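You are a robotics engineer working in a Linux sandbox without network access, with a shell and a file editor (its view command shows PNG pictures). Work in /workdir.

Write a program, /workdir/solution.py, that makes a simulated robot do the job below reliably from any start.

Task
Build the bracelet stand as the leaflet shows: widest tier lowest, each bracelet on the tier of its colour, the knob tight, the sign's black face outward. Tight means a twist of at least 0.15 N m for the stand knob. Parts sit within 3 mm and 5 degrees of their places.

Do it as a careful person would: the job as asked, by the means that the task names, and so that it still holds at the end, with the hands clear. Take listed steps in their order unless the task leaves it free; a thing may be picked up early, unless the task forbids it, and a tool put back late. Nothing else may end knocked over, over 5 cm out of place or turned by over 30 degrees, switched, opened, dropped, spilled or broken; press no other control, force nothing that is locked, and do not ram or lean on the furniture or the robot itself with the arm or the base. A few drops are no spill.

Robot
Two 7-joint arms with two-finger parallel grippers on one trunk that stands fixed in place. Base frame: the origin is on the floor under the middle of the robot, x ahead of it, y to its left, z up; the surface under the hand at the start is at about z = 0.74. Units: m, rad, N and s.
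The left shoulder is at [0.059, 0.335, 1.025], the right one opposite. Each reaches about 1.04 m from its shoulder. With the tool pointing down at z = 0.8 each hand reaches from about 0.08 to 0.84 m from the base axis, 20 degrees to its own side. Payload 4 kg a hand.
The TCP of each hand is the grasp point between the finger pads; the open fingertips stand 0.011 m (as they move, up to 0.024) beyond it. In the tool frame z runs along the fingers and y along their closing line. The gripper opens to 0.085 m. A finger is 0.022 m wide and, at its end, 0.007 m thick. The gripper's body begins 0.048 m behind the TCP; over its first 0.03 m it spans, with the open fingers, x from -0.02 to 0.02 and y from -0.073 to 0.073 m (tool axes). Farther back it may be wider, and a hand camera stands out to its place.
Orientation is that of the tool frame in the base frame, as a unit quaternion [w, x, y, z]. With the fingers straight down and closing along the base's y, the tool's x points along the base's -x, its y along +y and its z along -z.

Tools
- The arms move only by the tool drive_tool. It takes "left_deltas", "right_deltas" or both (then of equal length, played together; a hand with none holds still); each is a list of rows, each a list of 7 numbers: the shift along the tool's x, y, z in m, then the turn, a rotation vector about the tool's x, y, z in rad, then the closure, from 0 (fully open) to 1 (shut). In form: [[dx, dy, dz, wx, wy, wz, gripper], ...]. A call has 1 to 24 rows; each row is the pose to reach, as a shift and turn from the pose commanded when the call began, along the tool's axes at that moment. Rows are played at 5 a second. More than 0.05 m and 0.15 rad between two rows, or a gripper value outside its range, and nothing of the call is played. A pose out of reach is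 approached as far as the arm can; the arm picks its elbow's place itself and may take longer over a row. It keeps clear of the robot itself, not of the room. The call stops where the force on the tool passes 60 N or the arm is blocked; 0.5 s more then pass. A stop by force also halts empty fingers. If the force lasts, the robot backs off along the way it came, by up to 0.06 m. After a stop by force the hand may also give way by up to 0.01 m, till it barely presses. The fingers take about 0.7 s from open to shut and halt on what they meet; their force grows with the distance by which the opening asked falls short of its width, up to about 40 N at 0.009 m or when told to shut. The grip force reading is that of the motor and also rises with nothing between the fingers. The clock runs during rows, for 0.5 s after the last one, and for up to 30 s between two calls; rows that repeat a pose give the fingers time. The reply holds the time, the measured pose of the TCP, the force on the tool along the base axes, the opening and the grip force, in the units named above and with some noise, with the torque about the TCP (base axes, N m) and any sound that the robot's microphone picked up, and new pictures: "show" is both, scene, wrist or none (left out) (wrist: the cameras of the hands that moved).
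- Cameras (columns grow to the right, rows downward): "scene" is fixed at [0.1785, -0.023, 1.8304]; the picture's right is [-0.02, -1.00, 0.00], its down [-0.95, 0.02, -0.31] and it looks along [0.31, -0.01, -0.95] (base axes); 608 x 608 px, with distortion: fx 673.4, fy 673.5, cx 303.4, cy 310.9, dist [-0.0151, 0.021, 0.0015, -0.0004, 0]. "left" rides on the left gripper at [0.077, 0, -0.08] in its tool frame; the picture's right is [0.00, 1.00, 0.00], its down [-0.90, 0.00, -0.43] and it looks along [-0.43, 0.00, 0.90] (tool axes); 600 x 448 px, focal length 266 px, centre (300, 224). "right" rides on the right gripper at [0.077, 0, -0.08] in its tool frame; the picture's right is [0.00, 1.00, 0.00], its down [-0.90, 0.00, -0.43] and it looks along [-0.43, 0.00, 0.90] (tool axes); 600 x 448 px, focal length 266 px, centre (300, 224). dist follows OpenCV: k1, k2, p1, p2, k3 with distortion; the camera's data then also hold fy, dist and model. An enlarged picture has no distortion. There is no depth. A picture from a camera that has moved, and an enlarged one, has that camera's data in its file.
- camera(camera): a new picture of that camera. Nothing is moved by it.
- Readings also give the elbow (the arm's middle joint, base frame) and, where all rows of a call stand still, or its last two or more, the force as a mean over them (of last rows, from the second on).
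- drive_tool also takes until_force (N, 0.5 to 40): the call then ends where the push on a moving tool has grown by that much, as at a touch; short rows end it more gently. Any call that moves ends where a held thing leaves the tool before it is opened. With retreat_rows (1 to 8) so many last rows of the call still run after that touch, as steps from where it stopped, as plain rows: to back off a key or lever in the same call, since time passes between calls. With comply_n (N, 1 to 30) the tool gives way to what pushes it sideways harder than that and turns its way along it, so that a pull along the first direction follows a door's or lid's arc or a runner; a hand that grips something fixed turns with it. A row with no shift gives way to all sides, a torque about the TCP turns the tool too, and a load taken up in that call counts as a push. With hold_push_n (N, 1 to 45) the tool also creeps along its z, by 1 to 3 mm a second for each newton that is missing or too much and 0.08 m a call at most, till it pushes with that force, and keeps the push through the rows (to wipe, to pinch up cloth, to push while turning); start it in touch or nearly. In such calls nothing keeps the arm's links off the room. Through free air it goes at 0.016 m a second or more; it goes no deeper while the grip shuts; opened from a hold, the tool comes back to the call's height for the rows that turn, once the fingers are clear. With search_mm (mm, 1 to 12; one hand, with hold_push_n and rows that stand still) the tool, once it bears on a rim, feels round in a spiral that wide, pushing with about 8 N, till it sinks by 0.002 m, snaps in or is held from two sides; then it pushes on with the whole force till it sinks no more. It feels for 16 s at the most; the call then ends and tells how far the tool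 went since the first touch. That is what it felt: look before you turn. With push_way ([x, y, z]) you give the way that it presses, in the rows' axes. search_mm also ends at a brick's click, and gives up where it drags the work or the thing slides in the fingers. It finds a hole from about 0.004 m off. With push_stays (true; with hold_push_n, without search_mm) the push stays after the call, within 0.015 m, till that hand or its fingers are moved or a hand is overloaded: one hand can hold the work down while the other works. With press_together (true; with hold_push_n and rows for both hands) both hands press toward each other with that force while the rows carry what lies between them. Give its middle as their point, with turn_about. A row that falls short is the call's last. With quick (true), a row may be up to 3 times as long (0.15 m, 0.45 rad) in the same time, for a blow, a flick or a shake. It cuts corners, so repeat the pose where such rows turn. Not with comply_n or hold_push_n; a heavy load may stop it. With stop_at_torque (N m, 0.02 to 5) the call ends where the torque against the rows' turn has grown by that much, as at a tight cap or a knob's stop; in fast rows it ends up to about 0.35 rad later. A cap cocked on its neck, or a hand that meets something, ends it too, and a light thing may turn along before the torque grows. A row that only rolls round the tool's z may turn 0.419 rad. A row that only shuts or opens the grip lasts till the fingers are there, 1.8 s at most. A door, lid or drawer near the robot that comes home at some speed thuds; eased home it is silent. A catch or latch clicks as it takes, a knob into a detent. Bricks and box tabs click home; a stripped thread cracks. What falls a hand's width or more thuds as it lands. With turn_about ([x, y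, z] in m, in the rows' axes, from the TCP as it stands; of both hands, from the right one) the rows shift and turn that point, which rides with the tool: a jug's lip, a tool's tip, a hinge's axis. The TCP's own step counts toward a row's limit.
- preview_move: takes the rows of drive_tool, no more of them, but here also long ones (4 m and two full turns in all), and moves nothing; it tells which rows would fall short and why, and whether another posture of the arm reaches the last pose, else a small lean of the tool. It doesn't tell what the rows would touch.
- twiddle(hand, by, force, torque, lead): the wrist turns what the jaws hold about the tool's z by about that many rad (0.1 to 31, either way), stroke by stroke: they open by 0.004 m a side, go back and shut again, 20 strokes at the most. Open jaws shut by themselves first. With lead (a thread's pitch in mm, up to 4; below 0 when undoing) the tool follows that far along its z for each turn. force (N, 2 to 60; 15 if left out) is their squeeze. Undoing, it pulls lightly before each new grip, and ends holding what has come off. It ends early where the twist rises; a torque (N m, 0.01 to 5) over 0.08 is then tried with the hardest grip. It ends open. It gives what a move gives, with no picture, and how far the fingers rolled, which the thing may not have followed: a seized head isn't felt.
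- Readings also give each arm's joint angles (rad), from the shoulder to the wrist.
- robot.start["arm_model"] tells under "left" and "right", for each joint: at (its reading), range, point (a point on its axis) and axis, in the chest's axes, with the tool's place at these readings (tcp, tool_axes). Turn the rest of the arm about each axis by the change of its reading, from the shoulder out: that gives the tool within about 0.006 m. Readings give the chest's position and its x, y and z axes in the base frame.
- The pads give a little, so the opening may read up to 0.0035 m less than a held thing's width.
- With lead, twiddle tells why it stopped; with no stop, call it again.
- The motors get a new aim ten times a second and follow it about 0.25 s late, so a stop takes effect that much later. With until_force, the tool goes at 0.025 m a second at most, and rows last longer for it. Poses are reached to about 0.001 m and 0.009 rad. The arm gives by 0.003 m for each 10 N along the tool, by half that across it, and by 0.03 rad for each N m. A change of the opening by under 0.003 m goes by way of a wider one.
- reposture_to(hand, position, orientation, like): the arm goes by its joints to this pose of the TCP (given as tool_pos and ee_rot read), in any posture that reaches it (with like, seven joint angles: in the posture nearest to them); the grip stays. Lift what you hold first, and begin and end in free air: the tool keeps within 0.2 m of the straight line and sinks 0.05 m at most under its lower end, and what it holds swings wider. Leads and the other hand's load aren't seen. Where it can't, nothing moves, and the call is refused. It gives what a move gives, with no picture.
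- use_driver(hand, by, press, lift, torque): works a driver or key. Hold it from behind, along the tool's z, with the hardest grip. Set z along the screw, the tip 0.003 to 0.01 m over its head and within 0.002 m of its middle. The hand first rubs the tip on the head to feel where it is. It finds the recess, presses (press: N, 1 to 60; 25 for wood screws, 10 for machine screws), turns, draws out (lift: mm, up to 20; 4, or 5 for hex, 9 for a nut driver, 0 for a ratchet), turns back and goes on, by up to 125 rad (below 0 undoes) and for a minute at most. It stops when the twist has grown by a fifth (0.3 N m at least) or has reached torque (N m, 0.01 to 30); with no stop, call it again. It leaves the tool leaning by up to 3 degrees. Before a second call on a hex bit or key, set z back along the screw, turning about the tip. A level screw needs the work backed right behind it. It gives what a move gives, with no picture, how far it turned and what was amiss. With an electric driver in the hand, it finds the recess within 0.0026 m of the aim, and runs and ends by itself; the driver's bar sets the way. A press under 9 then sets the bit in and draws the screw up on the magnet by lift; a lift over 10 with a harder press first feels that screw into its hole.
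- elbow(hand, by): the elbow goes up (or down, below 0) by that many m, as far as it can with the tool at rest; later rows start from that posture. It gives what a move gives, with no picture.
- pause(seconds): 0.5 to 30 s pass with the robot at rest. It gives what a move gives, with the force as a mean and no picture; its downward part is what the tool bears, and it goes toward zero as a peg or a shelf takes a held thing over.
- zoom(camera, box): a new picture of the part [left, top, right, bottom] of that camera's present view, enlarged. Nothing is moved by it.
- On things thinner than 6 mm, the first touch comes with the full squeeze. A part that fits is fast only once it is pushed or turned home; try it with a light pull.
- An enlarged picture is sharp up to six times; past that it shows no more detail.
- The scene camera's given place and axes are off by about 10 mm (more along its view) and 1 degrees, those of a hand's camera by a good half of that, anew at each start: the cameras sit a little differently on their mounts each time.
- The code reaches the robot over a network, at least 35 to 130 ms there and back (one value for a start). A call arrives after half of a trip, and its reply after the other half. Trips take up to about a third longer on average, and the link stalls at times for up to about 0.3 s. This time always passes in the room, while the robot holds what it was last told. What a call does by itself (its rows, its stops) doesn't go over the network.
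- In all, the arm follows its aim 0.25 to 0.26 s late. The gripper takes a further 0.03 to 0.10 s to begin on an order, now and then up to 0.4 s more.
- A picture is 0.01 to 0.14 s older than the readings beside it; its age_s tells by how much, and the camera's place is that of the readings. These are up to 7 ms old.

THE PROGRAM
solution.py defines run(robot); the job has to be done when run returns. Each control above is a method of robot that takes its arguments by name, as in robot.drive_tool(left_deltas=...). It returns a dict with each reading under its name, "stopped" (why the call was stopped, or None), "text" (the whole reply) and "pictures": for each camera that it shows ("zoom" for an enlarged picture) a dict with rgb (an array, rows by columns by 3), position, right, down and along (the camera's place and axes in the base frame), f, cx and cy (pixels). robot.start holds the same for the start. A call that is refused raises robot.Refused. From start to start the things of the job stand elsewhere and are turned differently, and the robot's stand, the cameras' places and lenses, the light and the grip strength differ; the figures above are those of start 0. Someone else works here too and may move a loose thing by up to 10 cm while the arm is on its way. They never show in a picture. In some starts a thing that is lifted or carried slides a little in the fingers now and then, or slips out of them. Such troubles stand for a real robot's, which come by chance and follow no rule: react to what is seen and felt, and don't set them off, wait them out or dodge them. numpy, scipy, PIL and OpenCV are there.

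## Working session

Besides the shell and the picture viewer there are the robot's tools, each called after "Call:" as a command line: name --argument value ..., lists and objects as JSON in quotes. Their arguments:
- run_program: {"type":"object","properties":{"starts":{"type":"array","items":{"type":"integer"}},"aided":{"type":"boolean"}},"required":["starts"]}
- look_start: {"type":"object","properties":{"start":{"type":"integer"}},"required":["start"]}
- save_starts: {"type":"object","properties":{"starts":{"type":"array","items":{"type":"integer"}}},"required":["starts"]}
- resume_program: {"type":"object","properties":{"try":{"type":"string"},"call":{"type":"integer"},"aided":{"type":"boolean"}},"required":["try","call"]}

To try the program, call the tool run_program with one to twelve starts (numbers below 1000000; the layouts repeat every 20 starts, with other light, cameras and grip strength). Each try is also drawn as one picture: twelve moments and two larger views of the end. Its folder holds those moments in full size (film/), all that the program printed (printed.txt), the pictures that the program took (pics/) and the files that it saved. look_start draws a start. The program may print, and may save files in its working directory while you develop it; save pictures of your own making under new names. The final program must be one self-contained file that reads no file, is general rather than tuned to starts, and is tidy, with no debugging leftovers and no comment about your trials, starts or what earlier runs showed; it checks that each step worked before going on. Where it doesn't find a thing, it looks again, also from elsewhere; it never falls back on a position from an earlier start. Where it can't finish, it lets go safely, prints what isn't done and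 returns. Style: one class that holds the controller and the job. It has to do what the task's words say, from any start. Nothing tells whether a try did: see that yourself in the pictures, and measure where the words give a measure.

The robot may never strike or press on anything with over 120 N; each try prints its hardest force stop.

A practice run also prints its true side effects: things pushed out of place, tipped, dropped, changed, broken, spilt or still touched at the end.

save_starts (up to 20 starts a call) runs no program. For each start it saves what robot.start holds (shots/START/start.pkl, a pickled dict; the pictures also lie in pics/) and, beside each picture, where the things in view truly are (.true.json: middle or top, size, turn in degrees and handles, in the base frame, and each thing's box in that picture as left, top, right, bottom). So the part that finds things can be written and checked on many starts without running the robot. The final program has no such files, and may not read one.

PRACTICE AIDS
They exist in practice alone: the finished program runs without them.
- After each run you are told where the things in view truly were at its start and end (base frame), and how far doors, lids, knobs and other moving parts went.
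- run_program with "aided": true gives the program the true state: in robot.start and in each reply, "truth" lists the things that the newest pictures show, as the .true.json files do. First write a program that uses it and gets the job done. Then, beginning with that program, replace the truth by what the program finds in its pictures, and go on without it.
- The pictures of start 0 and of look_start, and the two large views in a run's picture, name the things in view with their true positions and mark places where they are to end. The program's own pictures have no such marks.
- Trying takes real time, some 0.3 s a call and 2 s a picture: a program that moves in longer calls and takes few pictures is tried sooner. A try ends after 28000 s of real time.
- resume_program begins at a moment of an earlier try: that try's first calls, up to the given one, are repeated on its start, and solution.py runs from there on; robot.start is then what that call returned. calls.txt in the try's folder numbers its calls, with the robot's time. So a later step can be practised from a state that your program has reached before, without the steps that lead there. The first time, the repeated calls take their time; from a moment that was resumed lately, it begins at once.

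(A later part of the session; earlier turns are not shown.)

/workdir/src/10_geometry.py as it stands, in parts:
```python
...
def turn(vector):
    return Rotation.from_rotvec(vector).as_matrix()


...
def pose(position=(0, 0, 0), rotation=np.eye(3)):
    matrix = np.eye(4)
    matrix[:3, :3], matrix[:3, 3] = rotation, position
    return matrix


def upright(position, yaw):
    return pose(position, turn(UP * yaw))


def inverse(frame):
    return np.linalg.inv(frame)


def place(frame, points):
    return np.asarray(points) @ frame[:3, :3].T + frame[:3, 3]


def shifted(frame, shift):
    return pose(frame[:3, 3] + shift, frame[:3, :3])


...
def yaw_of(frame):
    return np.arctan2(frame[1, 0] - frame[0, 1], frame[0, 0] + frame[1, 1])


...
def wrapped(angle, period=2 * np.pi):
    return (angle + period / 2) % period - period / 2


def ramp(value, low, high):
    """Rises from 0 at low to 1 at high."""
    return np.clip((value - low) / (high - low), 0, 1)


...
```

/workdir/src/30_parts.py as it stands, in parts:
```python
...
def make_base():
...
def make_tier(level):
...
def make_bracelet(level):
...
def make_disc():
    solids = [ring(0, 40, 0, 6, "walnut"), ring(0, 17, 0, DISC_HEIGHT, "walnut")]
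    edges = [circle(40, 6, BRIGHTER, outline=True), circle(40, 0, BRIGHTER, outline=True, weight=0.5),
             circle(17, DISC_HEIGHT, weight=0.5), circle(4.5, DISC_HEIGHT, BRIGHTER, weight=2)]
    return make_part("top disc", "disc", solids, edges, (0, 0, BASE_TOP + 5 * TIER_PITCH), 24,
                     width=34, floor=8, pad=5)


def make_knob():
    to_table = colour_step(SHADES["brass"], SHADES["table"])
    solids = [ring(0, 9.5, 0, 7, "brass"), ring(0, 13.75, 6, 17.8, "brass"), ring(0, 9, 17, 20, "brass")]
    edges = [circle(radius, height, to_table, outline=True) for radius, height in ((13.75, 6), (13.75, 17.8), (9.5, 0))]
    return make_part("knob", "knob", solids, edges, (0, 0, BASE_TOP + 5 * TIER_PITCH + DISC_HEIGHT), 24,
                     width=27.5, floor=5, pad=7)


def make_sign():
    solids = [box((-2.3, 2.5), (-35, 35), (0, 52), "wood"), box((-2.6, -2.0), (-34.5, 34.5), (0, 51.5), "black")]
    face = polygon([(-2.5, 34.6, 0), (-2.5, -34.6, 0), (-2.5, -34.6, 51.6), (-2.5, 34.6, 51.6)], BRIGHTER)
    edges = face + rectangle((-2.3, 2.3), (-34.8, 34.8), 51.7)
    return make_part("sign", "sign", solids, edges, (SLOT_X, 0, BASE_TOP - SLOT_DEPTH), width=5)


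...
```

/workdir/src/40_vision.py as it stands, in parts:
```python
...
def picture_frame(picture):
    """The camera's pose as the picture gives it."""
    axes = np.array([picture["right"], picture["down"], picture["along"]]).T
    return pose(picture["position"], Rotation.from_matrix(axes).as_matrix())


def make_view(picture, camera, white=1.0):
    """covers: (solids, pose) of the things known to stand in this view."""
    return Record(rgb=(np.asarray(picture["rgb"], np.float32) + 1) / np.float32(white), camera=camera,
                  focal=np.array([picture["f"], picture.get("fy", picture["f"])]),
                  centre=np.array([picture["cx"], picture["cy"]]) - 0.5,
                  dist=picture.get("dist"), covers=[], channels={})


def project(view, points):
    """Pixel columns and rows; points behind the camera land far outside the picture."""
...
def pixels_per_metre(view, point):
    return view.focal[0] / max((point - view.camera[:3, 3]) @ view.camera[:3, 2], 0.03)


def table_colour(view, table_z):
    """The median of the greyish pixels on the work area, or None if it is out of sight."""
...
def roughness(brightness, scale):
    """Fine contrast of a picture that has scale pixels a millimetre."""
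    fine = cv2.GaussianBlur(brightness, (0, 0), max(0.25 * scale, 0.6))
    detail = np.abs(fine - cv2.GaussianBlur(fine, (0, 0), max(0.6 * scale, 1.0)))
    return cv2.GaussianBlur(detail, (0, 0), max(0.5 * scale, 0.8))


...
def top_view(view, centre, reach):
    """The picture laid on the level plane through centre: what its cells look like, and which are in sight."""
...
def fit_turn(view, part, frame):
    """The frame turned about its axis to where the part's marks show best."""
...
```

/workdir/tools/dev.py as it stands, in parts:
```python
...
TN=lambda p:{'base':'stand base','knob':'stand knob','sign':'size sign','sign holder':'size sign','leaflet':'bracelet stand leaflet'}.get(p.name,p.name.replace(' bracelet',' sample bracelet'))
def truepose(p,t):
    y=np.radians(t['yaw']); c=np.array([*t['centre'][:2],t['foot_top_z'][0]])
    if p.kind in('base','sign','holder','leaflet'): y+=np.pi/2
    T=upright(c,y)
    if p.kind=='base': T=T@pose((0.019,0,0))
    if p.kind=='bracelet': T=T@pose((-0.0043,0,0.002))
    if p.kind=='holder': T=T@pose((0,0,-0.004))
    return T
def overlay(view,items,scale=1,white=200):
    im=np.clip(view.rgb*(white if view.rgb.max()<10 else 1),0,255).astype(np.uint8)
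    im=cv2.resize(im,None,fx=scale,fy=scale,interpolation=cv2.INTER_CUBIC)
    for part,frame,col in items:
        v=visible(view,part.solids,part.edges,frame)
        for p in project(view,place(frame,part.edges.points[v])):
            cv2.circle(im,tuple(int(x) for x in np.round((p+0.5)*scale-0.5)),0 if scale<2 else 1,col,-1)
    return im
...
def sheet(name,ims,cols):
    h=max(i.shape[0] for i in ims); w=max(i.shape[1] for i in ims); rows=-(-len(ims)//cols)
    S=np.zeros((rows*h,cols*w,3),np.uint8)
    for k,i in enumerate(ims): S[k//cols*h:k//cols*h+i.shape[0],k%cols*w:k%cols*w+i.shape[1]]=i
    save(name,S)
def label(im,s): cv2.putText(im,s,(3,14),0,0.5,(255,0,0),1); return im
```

```bash
cd /workdir; cat > /tmp/t4.py <<'EOF'
exec(open('/workdir/tools/dev.py').read())
L=pickle.load(open('runs/005_start0/log.pkl','rb'))
T={t['name']:t for t in json.load(open('shots/0/pics/000_scene.true.json'))['things']}
P={'purple':make_tier(0),'teal':make_tier(1),'pink':make_tier(3),'white':make_tier(4),'teal br':make_bracelet(1),'white br':make_bracelet(4),'purple br':make_bracelet(0),'sign':make_sign(),'base':make_base(),'knob':make_knob(),'disc':make_disc()}
FIX={'left':pose(np.array((-0.7,0.41,-0.8))*MM,turn(np.array((0.016,0.07,0.122))*DEG)),'right':pose(np.array((-2.54,2.23,0.2))*MM,turn(np.array((-0.098,0.42,0.221))*DEG))}
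ims=[];rng=np.random.default_rng(0); white={}
for i,e in enumerate(L):
    w=e['tag'].split(' ',2)
    if len(w)<3 or w[2] not in P: continue
    kind,h,n=w; pic=list(e['pics'].values())[0]
    if kind=='pic':
        base=picture_frame(pic); cam=base@FIX[h]
        c=table_colour(make_view(pic,cam),0.74); white[h]=c if c is not None else white[h]
    else: cam=base@FIX[h]@inverse(base)@picture_frame(pic)
    v=make_view(pic,cam,white[h]); part=P[n]; tp=truepose(part,T[TN(part)])
    st=tp@upright(rng.normal(0,1.5e-3,3)*[1,1,0],0.04)
    t0=time.time()
    f,q=fit(v,part,st,np.array([.004,.004,.0005,.002,.002,0.1]),0.005)
    y0=yaw_of(f)
    if part.marks is not None:
        f=fit_turn(v,part,f@upright((0,0,0),0.5)); y0=yaw_of(f)
        f,q=fit(v,part,f,np.array([.002,.002,.0005,.002,.002,0.05]),0.002)
    per=2*np.pi/part.repeats
    print(i,kind,h,n,np.round((f[:3,3]-tp[:3,3])*1e3,2),'yaw %.1f %.1f'%tuple(np.degrees(wrapped(y-yaw_of(tp),per)) for y in (y0,yaw_of(f))),'q %.2f'%q,'px/mm %.1f'%(pixels_per_metre(v,f[:3,3])*MM),'%.2fs'%(time.time()-t0))
    if kind=='zoom': ims.append(label(overlay(v,[(part,f,(255,0,0))]),f'{i} {n}'))
sheet('/tmp/a.png',[cv2.resize(i,(500,373),interpolation=cv2.INTER_AREA) for i in ims[:16]],4)
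sheet('/tmp/b.png',[cv2.resize(i,(500,373),interpolation=cv2.INTER_AREA) for i in ims[16:]],4)
EOF
python3 /tmp/t4.py
```

```text
32 pic left purple [ 0.86 -0.81 -0.29] yaw -0.5 -0.5 q 0.99 px/mm 1.1 0.55s
33 zoom left purple [ 0.93 -0.67 -0.09] yaw -0.0 0.1 q 1.00 px/mm 3.3 0.51s
36 pic left purple [ 1.11 -0.61 -0.59] yaw 7.8 7.6 q 0.96 px/mm 1.2 0.59s
37 zoom left purple [ 1.16 -0.8  -0.16] yaw -0.8 -0.8 q 0.98 px/mm 3.4 0.64s
40 pic left purple [ 0.58 -0.06 -0.49] yaw -0.4 -0.3 q 0.98 px/mm 1.0 0.66s
41 zoom left purple [ 0.98 -0.5  -0.32] yaw -2.3 -2.0 q 0.97 px/mm 3.6 0.62s
45 pic left teal br [-0.56 -1.96 -0.01] yaw 0.5 1.3 q 0.70 px/mm 1.3 0.69s
46 zoom left teal br [-0.68 -1.25 -0.  ] yaw 0.8 1.5 q 0.68 px/mm 4.2 0.73s
49 pic left teal br [-0.06 -2.18  0.08] yaw 2.1 1.6 q 0.72 px/mm 1.2 0.68s
50 zoom left teal br [-0.45 -2.39 -0.05] yaw -0.3 -0.0 q 0.66 px/mm 4.3 0.77s
54 pic left white [ 0.71 -1.03 -0.22] yaw 2.2 2.2 q 0.91 px/mm 1.2 0.11s
55 zoom left white [ 0.73 -1.09  0.08] yaw 2.3 2.3 q 0.98 px/mm 4.0 0.14s
58 pic left white [-0.71  0.04  0.  ] yaw 2.3 2.3 q 0.67 px/mm 1.0 0.13s
59 zoom left white [ 0.45 -0.86  0.18] yaw 2.3 2.3 q 0.98 px/mm 4.2 0.17s
62 pic left white [ 0.57 -0.96 -0.19] yaw -0.7 -0.7 q 0.98 px/mm 1.2 0.12s
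63 zoom left white [ 0.62 -0.86  0.09] yaw 2.3 2.3 q 0.97 px/mm 3.9 0.14s
67 pic left sign [ 0.41 -0.51 -0.23] yaw 0.3 0.3 q 0.80 px/mm 1.1 0.09s
68 zoom left sign [ 0.61 -0.5  -0.11] yaw 0.1 0.1 q 0.81 px/mm 3.8 0.11s
71 pic left sign [-1.56 -0.86  0.01] yaw 5.6 5.6 q 0.45 px/mm 1.0 0.10s
72 zoom left sign [ 0.68 -0.89 -0.17] yaw 0.2 0.2 q 0.72 px/mm 3.7 0.11s
75 pic left sign [ 0.68 -0.53 -0.08] yaw 0.6 0.6 q 0.80 px/mm 1.1 0.09s
76 zoom left sign [ 0.78 -0.45  0.01] yaw 0.2 0.2 q 0.81 px/mm 3.7 0.14s
80 pic left base [ 1.1  -1.43 -0.23] yaw -0.0 -0.0 q 0.82 px/mm 0.9 0.14s
81 zoom left base [ 0.92 -1.31 -0.19] yaw 0.0 0.0 q 0.97 px/mm 2.0 0.13s
84 pic left base [ 0.86 -0.92 -0.28] yaw 0.2 0.2 q 0.91 px/mm 0.8 0.12s
85 zoom left base [ 1.09 -1.09 -0.24] yaw 0.1 0.1 q 0.88 px/mm 2.0 0.14s
90 pic right base [-0.81 -0.62 -0.11] yaw 0.0 0.0 q 0.89 px/mm 1.0 0.13s
91 zoom right base [-0.85 -0.5  -0.16] yaw 0.1 0.1 q 0.97 px/mm 2.0 0.13s
94 pic right base [-0.5  -0.52 -0.33] yaw 0.2 0.2 q 0.94 px/mm 0.9 0.13s
95 zoom right base [-0.41 -0.57 -0.32] yaw 0.1 0.1 q 0.99 px/mm 2.1 0.24s
98 pic right base [-0.62 -0.55 -0.29] yaw 0.2 0.2 q 0.98 px/mm 0.8 0.14s
99 zoom right base [-0.57 -0.47 -0.36] yaw 0.1 0.1 q 0.96 px/mm 2.1 0.17s
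103 pic right knob [ 0.33  0.29 -0.01] yaw 2.3 2.3 q 0.61 px/mm 1.3 0.08s
104 zoom right knob [-1.19  0.24 -0.04] yaw 2.3 2.3 q 0.96 px/mm 8.6 0.10s
107 pic right knob [ 0.06 -0.01 -0.03] yaw 2.3 2.3 q 0.47 px/mm 1.2 0.08s
108 zoom right knob [-0.58  0.63  0.01] yaw 2.3 2.3 q 0.67 px/mm 8.8 0.11s
111 pic right knob [-1.45 -0.47  0.  ] yaw 2.3 2.3 q 0.61 px/mm 1.3 0.07s
112 zoom right knob [-1.22  0.09 -0.04] yaw 2.3 2.3 q 0.76 px/mm 8.6 0.10s
116 pic right disc [-1.15  0.29 -0.06] yaw 2.3 2.3 q 0.97 px/mm 1.3 0.11s
117 zoom right disc [-1.13  0.27 -0.09] yaw 2.3 2.3 q 0.95 px/mm 4.8 0.14s
120 pic right disc [-0.73  0.42 -0.16] yaw 2.3 2.3 q 0.98 px/mm 1.2 0.10s
121 zoom right disc [-0.86  0.27 -0.1 ] yaw 2.3 2.3 q 0.98 px/mm 4.9 0.14s
124 pic right disc [-0.99  0.49 -0.04] yaw 2.3 2.3 q 0.97 px/mm 1.3 0.11s
125 zoom right disc [-1.01  0.4  -0.07] yaw 2.3 2.3 q 0.92 px/mm 4.8 0.13s
129 pic right teal [-0.79  0.14 -0.46] yaw -4.4 -4.8 q 0.94 px/mm 1.2 0.49s
130 zoom right teal [-0.76  0.14 -0.05] yaw -1.4 -1.3 q 0.99 px/mm 3.3 0.50s
133 pic right teal [-0.81  0.64 -0.6 ] yaw -2.4 -2.2 q 0.90 px/mm 1.2 0.51s
134 zoom right teal [-0.81  0.27 -0.16] yaw -0.2 -0.0 q 0.94 px/mm 3.4 0.52s
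138 pic right pink [-1.19 -0.37 -0.42] yaw -6.2 -6.3 q 0.95 px/mm 1.2 0.50s
139 zoom right pink [-1.29 -0.38 -0.12] yaw 2.7 2.3 q 1.00 px/mm 3.3 0.51s
142 pic right pink [-1.31  0.06 -0.49] yaw 2.6 2.4 q 0.94 px/mm 1.2 0.51s
143 zoom right pink [-1.24 -0.12 -0.28] yaw -3.5 -3.0 q 0.95 px/mm 3.4 0.51s
147 pic right white br [-1.1   0.48  0.08] yaw 2.7 2.3 q 0.71 px/mm 1.3 0.62s
148 zoom right white br [-1.48  0.63  0.11] yaw -0.3 -0.2 q 0.65 px/mm 4.4 0.72s
152 pic right purple br [-1.45 -0.4   0.07] yaw -31.8 -31.4 q 0.56 px/mm 1.3 0.67s
153 zoom right purple br [-1.39  0.8   0.06] yaw 0.8 1.3 q 0.54 px/mm 3.9 0.74s
156 pic right purple br [-2.79 -0.69 -0.02] yaw 18.6 18.4 q 0.57 px/mm 1.2 0.64s
157 zoom right purple br [-1.81 -1.59  0.1 ] yaw -32.9 -32.6 q 0.65 px/mm 4.1 0.77s
```

View /tmp/a.png

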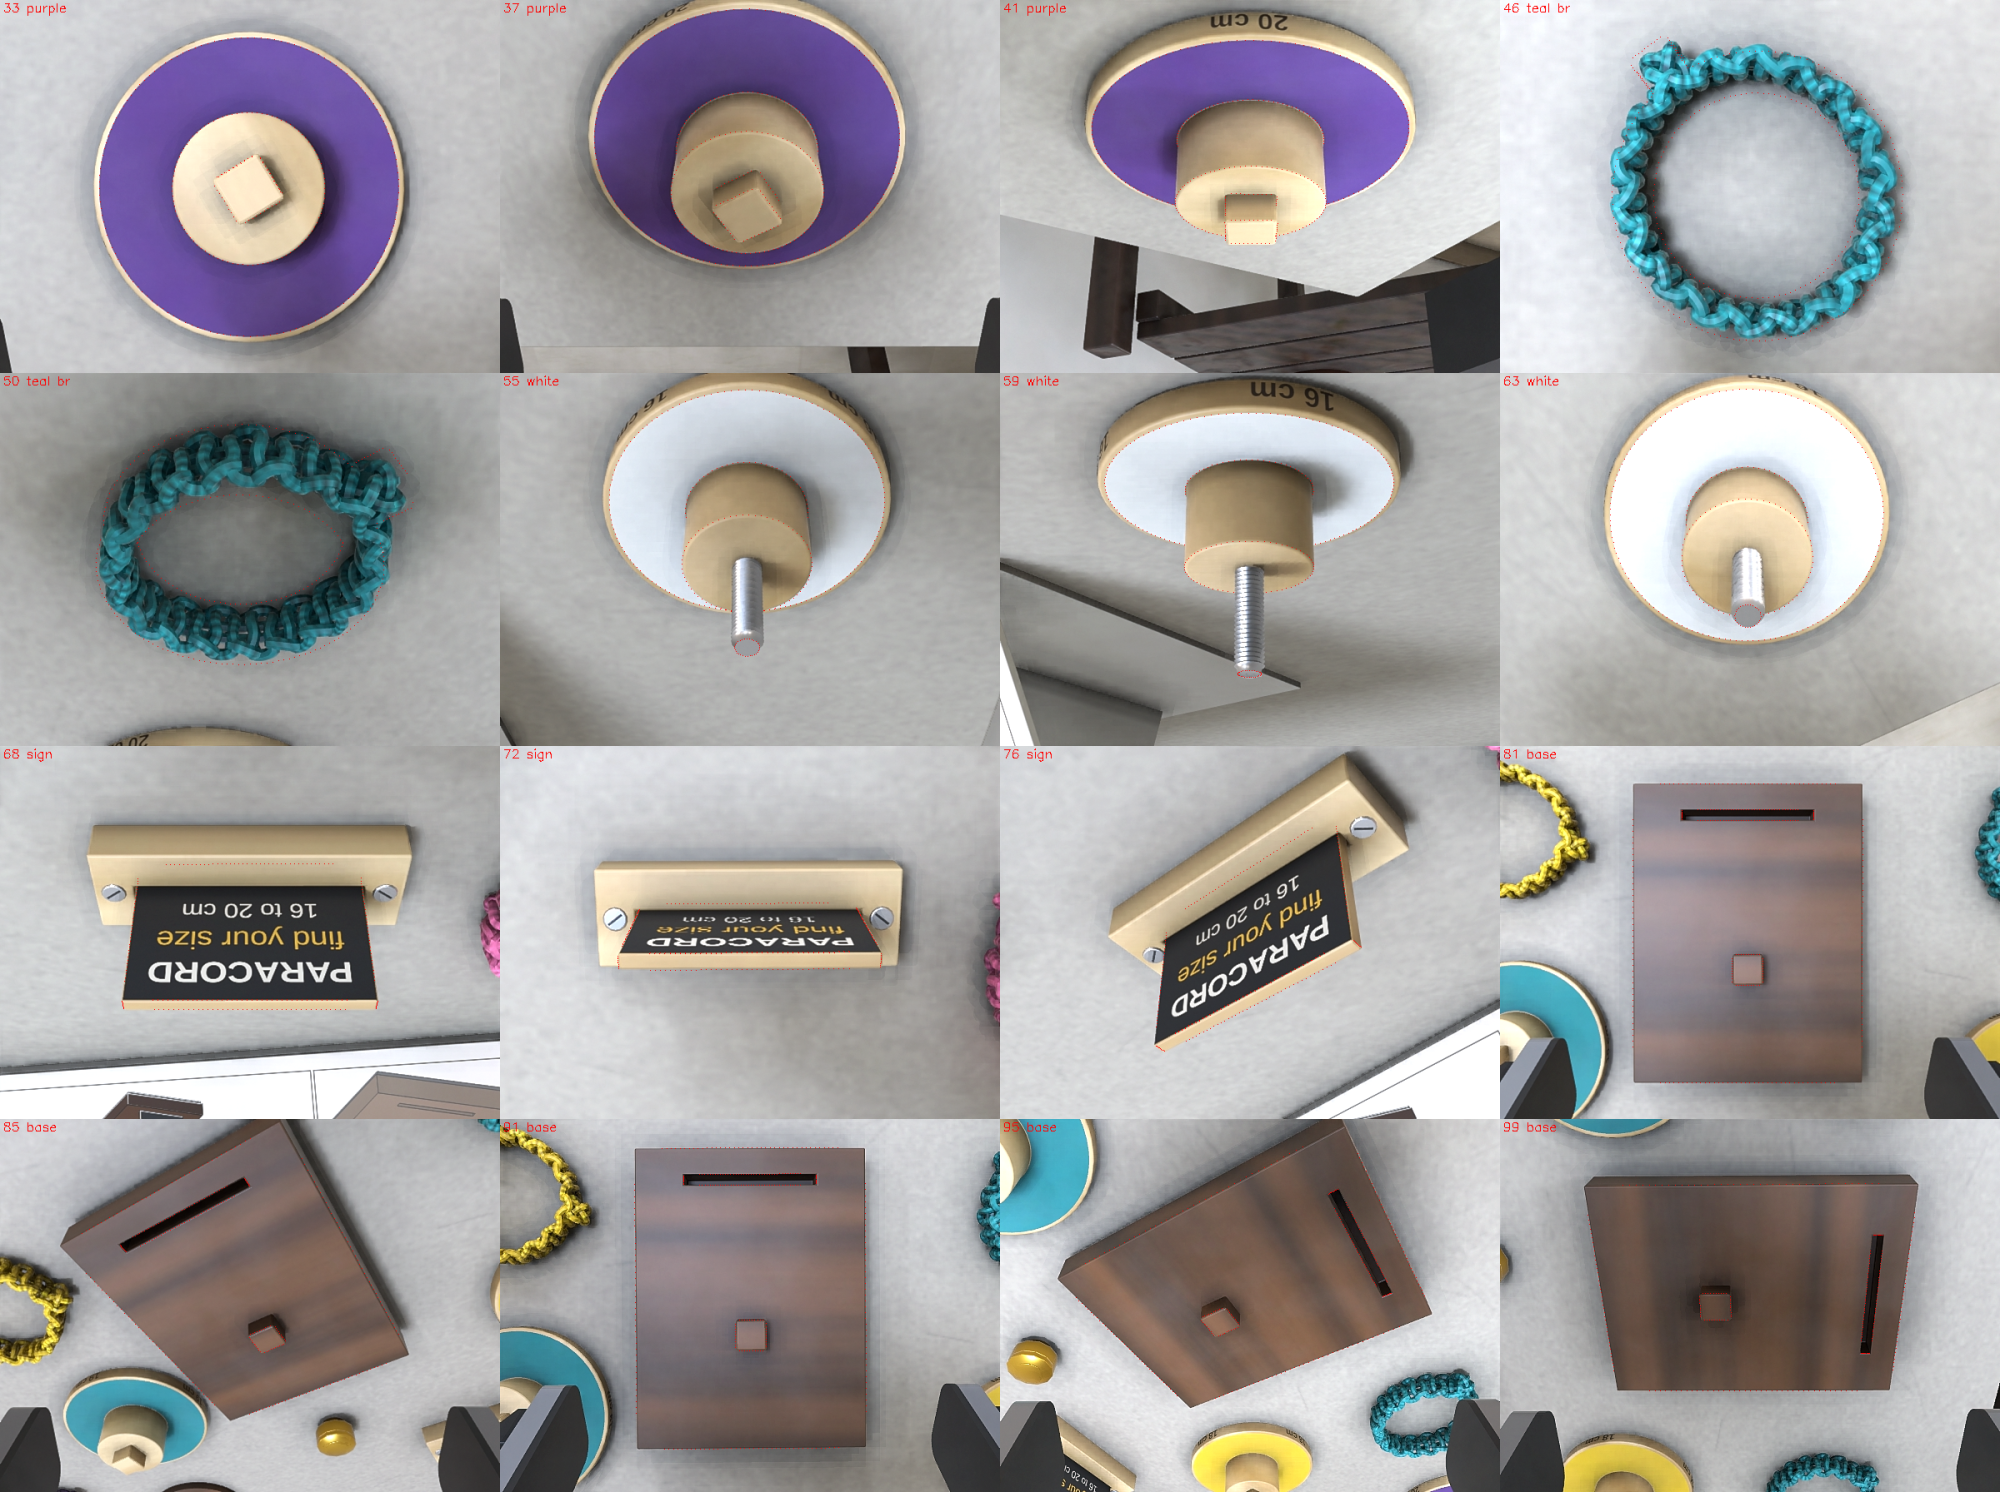

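View /tmp/b.png

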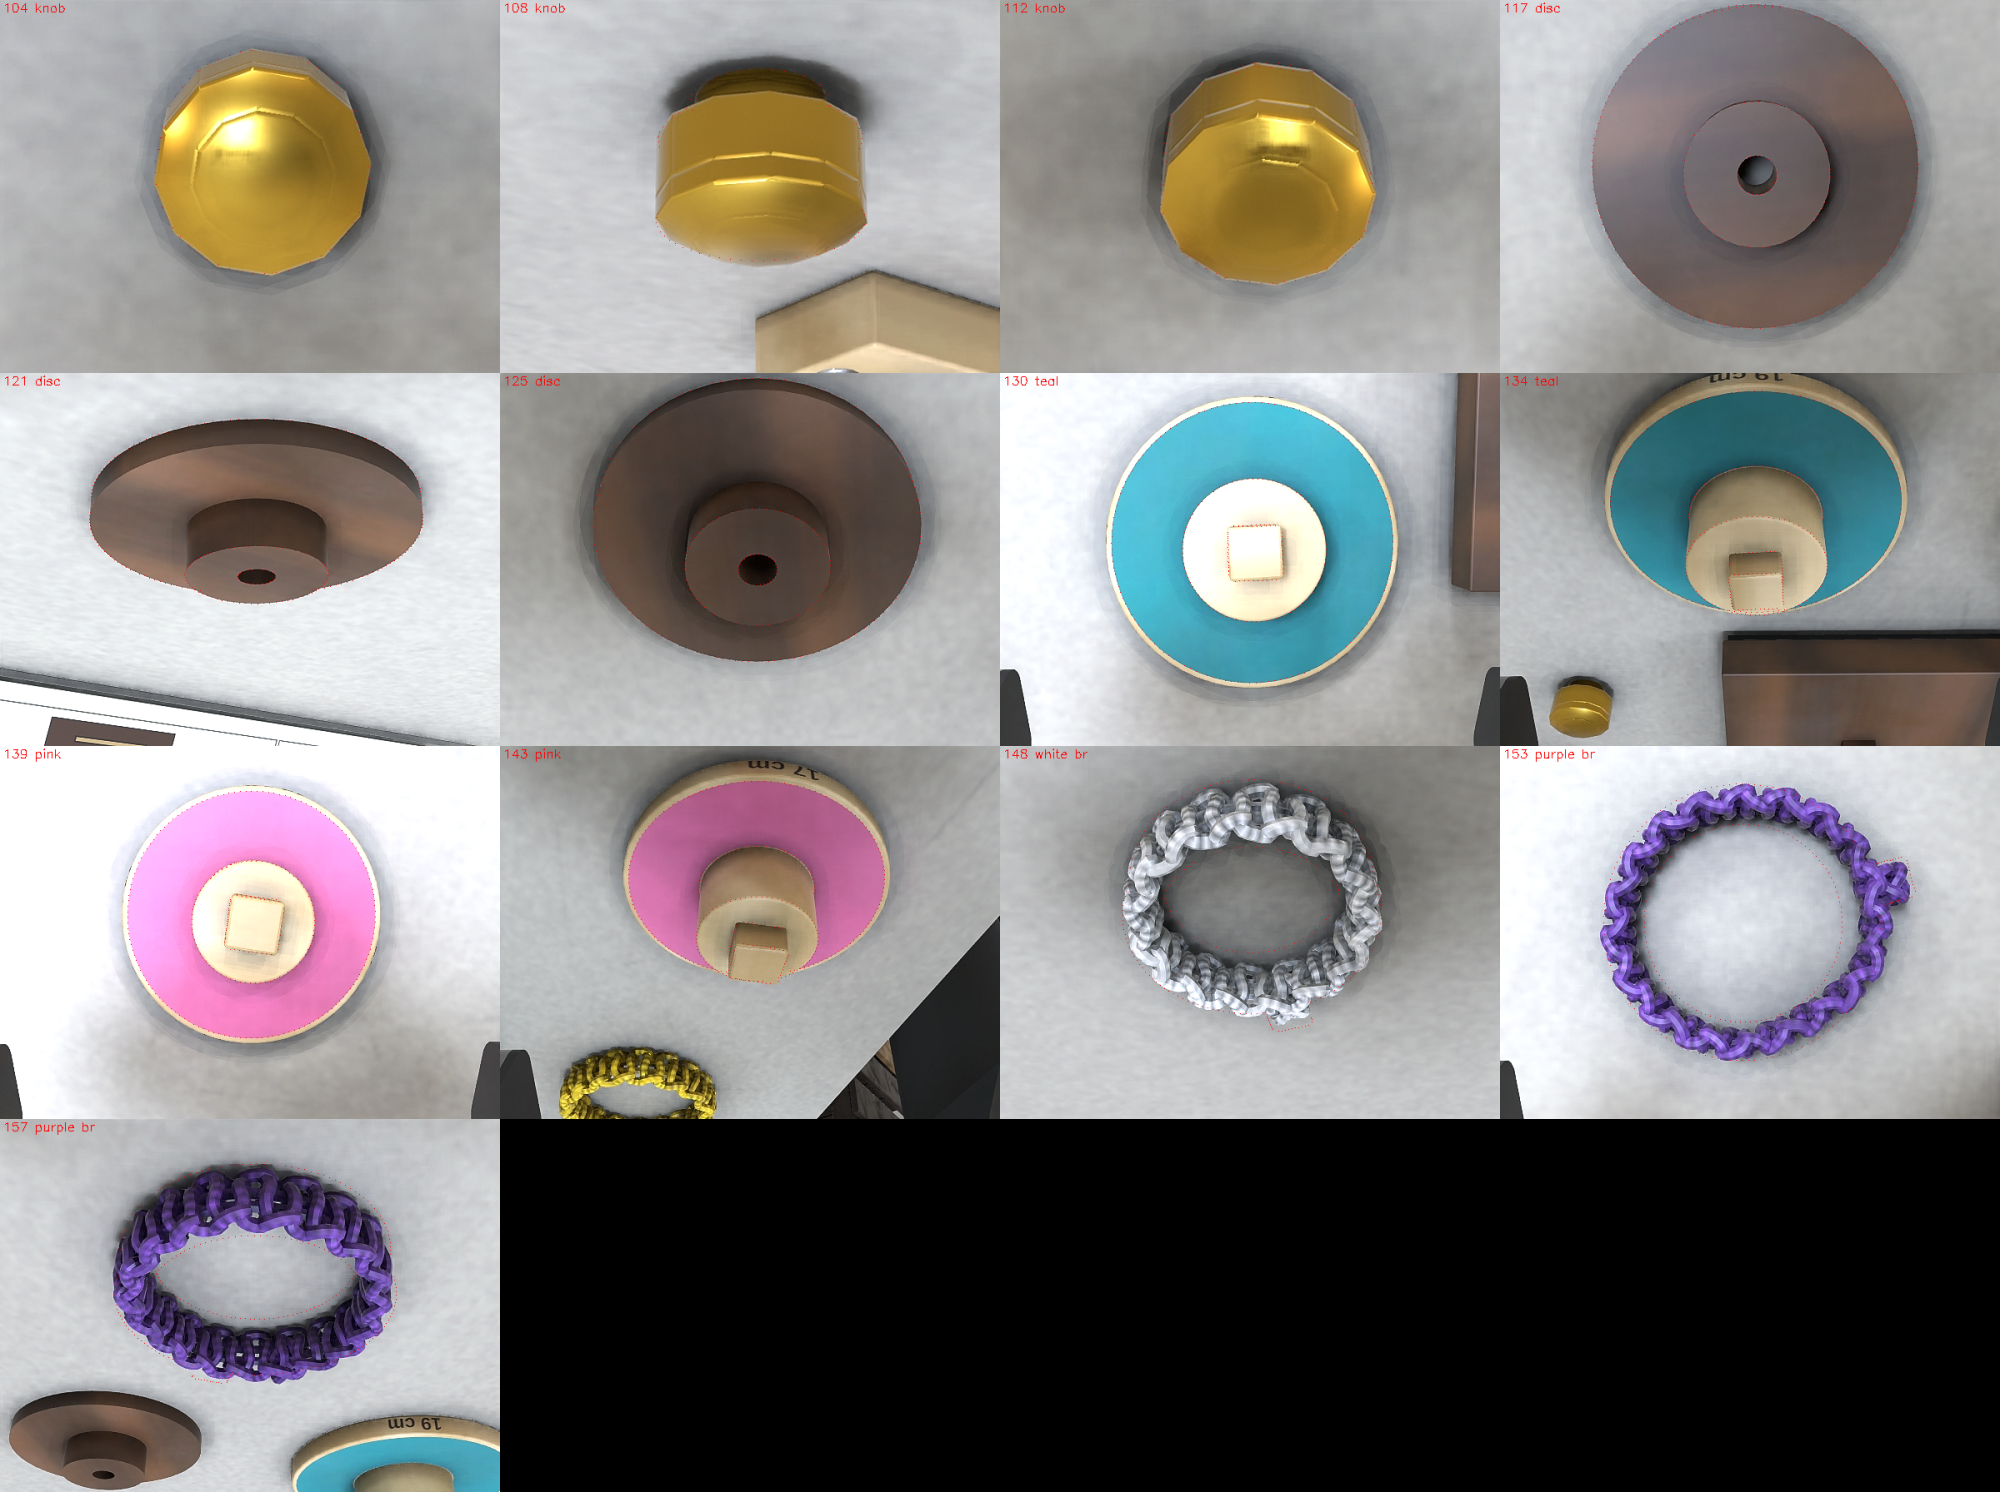

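```bash
cd /workdir; cat > /tmp/views.py <<'EOF'
exec(open('/workdir/tools/dev.py').read())
L=pickle.load(open('runs/005_start0/log.pkl','rb'))
T={t['name']:t for t in json.load(open('shots/0/pics/000_scene.true.json'))['things']}
P={'purple':make_tier(0),'teal':make_tier(1),'pink':make_tier(3),'white':make_tier(4),'teal br':make_bracelet(1),'white br':make_bracelet(4),'purple br':make_bracelet(0),'sign':make_sign(),'base':make_base(),'knob':make_knob(),'disc':make_disc()}
FIX={'left':pose(np.array((-0.7,0.41,-0.8))*MM,turn(np.array((0.016,0.07,0.122))*DEG)),'right':pose(np.array((-2.54,2.23,0.2))*MM,turn(np.array((-0.098,0.42,0.221))*DEG))}
OFF={'left':np.array([-0.8,0.8,0.1])*MM,'right':np.array([1.0,-0.1,0.1])*MM}
white={}; V=[]
for i,e in enumerate(L):
    w=e['tag'].split(' ',2)
    if len(w)<3 or w[2] not in P: continue
    kind,h,n=w; pic=list(e['pics'].values())[0]
    if kind=='pic':
        base=picture_frame(pic); cam=base@FIX[h]
        c=table_colour(make_view(pic,cam),0.74); white[h]=c if c is not None else white[h]
    else: cam=base@FIX[h]@inverse(base)@picture_frame(pic)
    V.append((i,kind,n,make_view(pic,shifted(cam,OFF[h]),white[h]),P[n],truepose(P[n],T[TN(P[n])])))
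EOF
cat > /tmp/t5.py <<'EOF'
exec(open('/tmp/views.py').read())
ims=[]
for i,kind,n,v,part,tp in V:
    if part.kind!='tier': continue
    f,q=fit(v,part,tp,np.array([.004,.004,.0005,.002,.002,0.0001]),0.004)
    R=part.solids[0].radii[1]; a=np.arange(-180,180,0.25)*DEG; z=np.arange(-1,10,0.2)*MM
    pts=np.stack([R*np.cos(a)+0*z[:,None],R*np.sin(a)+0*z[:,None],z[:,None]+0*a],-1)
    im=cv2.remap(v.rgb,np.float32(project(v,place(f,pts))),None,cv2.INTER_CUBIC)[::-1]
    im=np.clip(im*220,0,255).astype(np.uint8).copy()
    c=place(inverse(f),v.camera[:3,3]); face=(c[0]*np.cos(a)+c[1]*np.sin(a)-R)>0
    im[:,~face]//=3
    for k in range(0,1440,360): im[:6,k]=(255,0,0); im[-6:,k]=(255,0,0)
    if face.any(): ims.append(label(im,f'{i} {kind} {n}'))
sheet('/tmp/a.png',ims,1)
ims=[]
for i,kind,n,v,part,tp in V:
    if part.kind!='bracelet' or kind=='pic' : continue
    s=pixels_per_metre(v,tp[:3,3])*MM; g=np.log(v.rgb+0.08).mean(-1)
    r=ramp(roughness(g,s),0.008,0.022)
    b=cv2.GaussianBlur(g,(0,0),max(0.3*s,0.6)); gx=cv2.Sobel(b,-1,1,0)*s/8; gy=cv2.Sobel(b,-1,0,1)*s/8
    A,B,C=[cv2.GaussianBlur(x,(0,0),0.8*s) for x in (gx*gx,gx*gy,gy*gy)]
    lo=np.sqrt(np.maximum((A+C)/2-np.sqrt((A-C)**2/4+B*B),0))
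    ims+=[overlay(v,[(part,tp,(255,0,0))]),np.uint8(np.dstack([r]*3)*255),np.uint8(np.dstack([np.clip(lo/0.12,0,1)]*3)*255)]
sheet('/tmp/b.png',[cv2.resize(i,(450,336),interpolation=cv2.INTER_AREA) for i in ims],3)
EOF
python3 /tmp/t5.py
```

```text
(no output)
```

View /tmp/a.png

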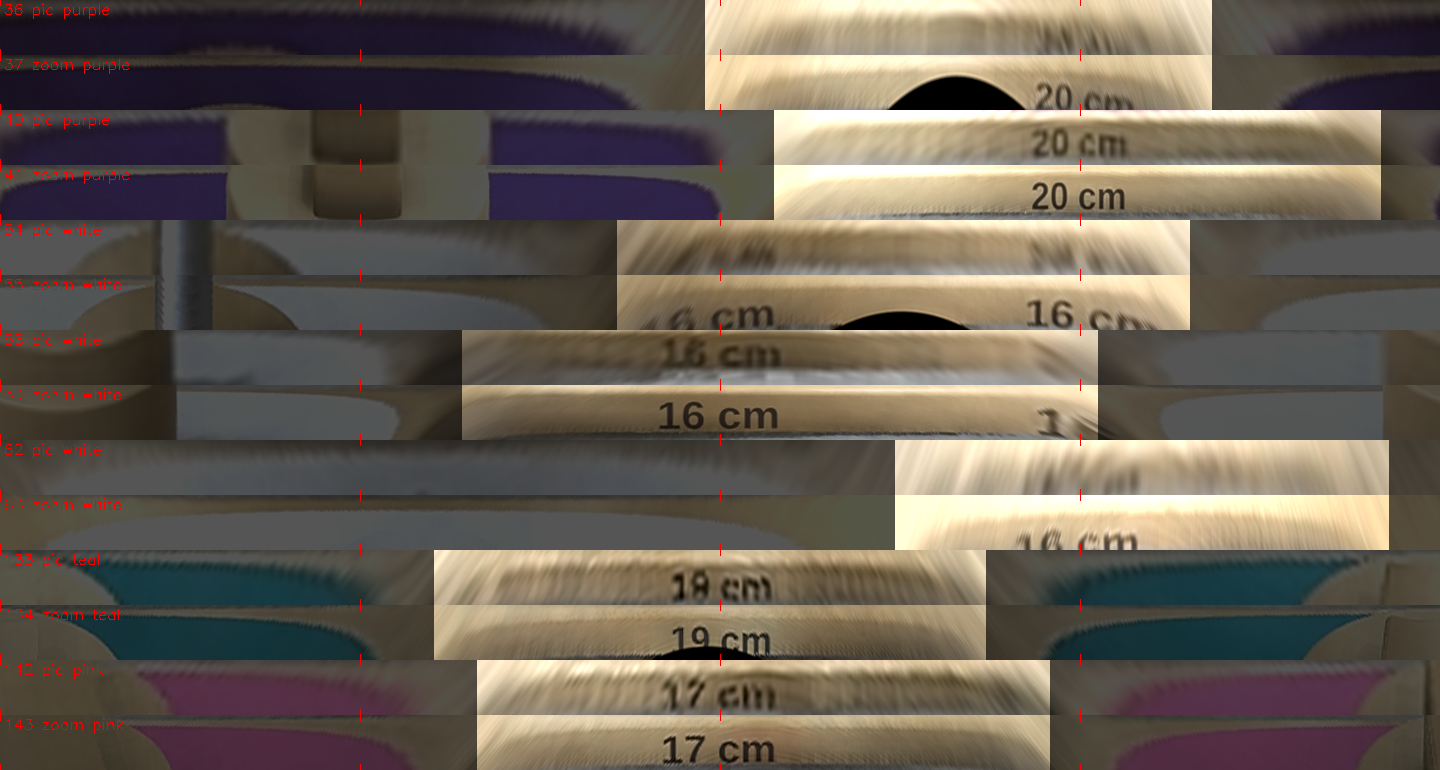

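View /tmp/b.png

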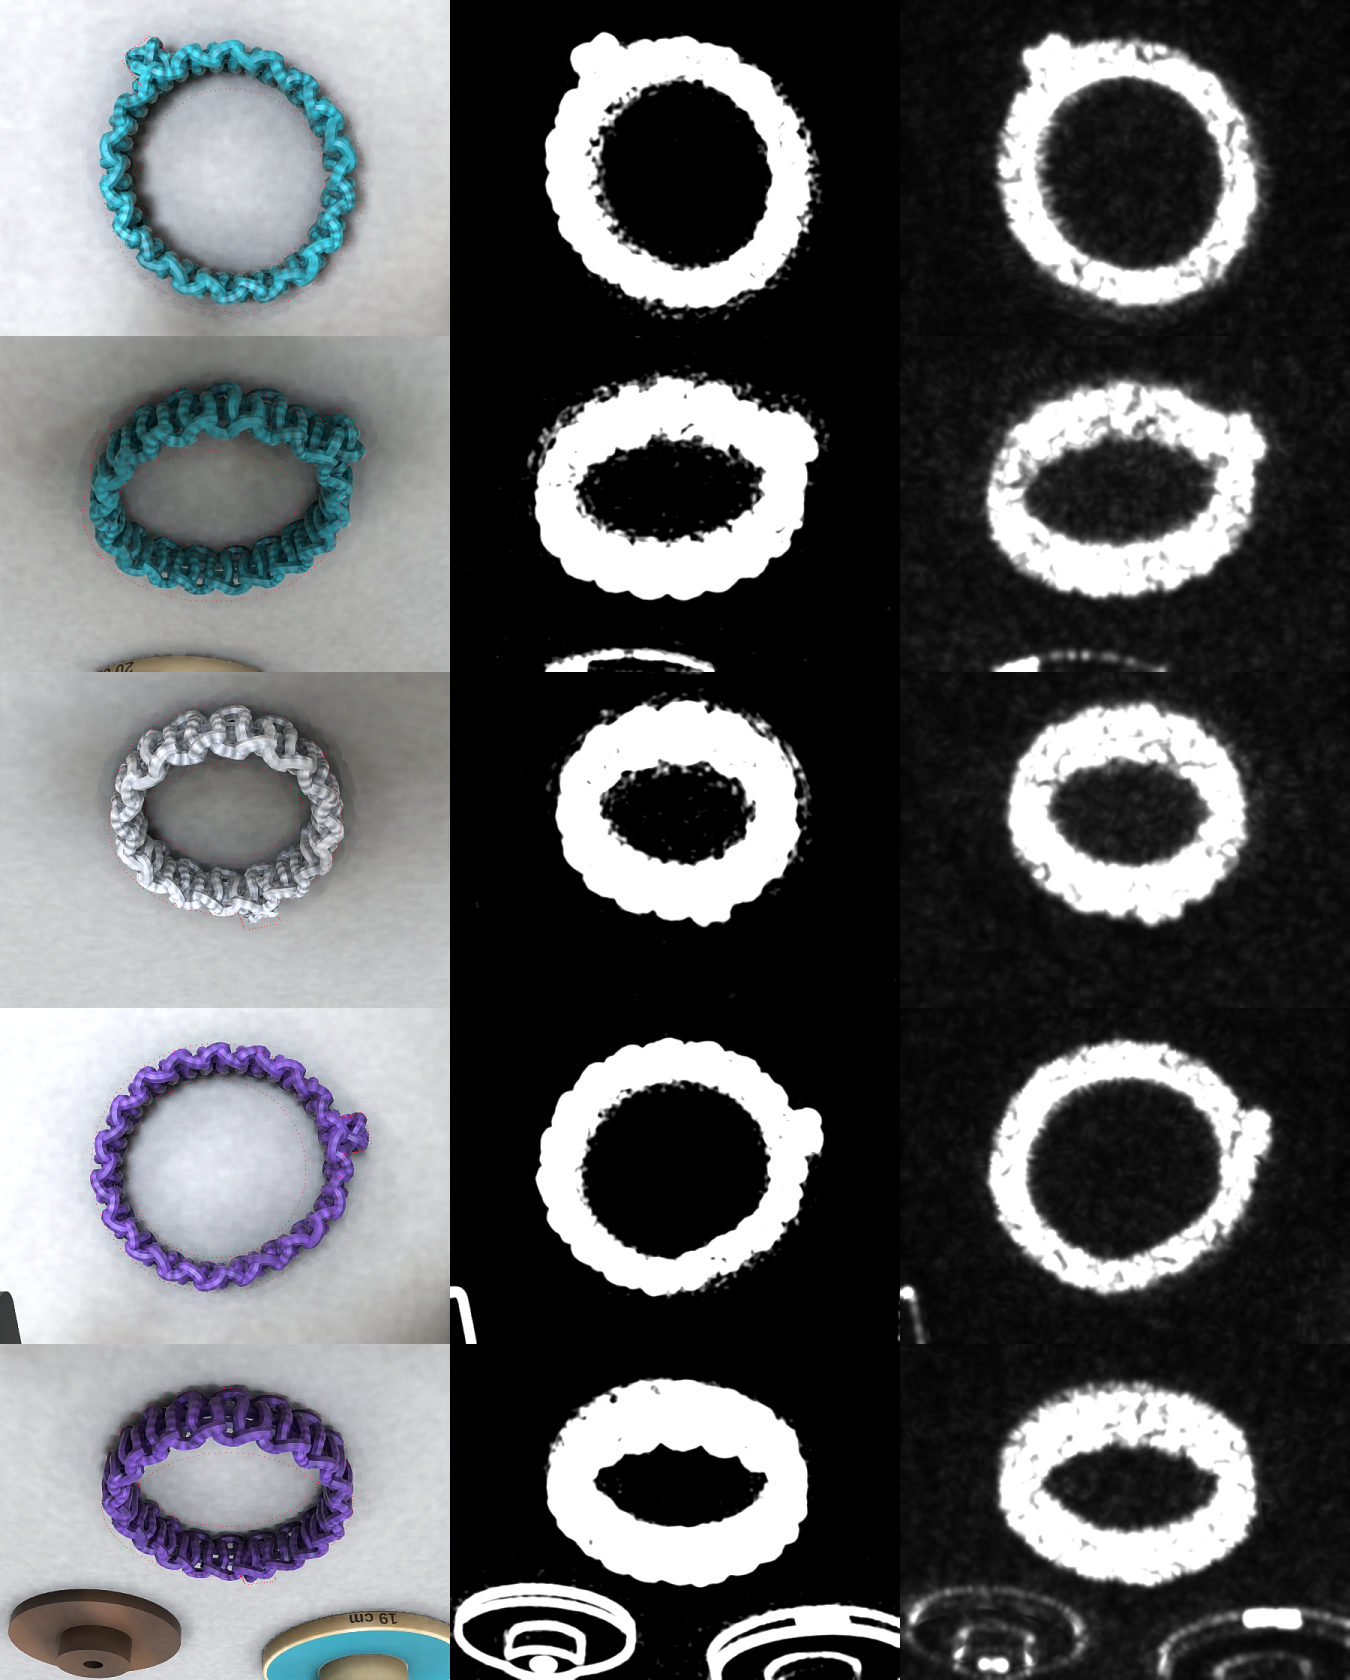

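```bash
cd /workdir; cat > /tmp/t6.py <<'EOF'
exec(open('/workdir/tools/dev.py').read())
ims=[]
for i in range(20):
    s=pickle.load(open(f'shots/{i}/start.pkl','rb')); p=s['pictures']['scene']; T={t['name']:t for t in json.load(open(f'shots/{i}/pics/000_scene.true.json'))['things']}
    v=make_view(p,picture_frame(p)); v=make_view(p,picture_frame(p),table_colour(v,0.74))
    top=top_view(v,np.array([0.68,-0.05,0.752]),0.7)
    im=np.uint8(np.clip(top.rgb*150,0,255))[::-1,::-1][:600].copy()
    t=T.get('bracelet stand leaflet'); 
    if t: print(i,t['centre'],t['size'],t['yaw'],t['foot_top_z'],T['size sign']['centre'] if 'size sign' in T else None)
    ims.append(label(cv2.resize(im,None,fx=0.57,fy=0.57,interpolation=cv2.INTER_AREA),str(i)))
sheet('/tmp/a.png',ims,5)
EOF
python3 /tmp/t6.py
```

```text
1 [0.818, -0.062, 0.873] [0.42, 0.193, 0.265] -95.0 [0.74, 1.005] [0.608, 0.075, 0.77]
2 [0.789, 0.11, 0.873] [0.42, 0.193, 0.265] -80.0 [0.74, 1.005] [0.558, 0.125, 0.77]
5 [0.887, -0.09, 0.873] [0.42, 0.193, 0.265] -101.0 [0.74, 1.005] [0.658, 0.025, 0.77]
6 [0.782, 0.143, 0.873] [0.42, 0.193, 0.265] -85.0 [0.74, 1.005] [0.558, 0.125, 0.77]
9 [0.731, -0.16, 0.873] [0.42, 0.193, 0.265] -88.0 [0.74, 1.005] [0.558, -0.075, 0.77]
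10 [0.871, 0.001, 0.873] [0.42, 0.193, 0.265] -92.0 [0.74, 1.005] [0.658, 0.075, 0.77]
12 [0.783, -0.096, 0.873] [0.42, 0.193, 0.265] -100.0 [0.74, 1.005] [0.558, -0.025, 0.77]
13 [0.774, 0.108, 0.873] [0.42, 0.193, 0.265] -86.0 [0.74, 1.005] [0.558, 0.075, 0.77]
16 [0.78, -0.035, 0.873] [0.42, 0.193, 0.265] -92.0 [0.74, 1.005] [0.558, 0.125, 0.77]
18 [0.784, 0.012, 0.873] [0.42, 0.193, 0.265] -92.0 [0.74, 1.005] [0.558, 0.025, 0.77]
```

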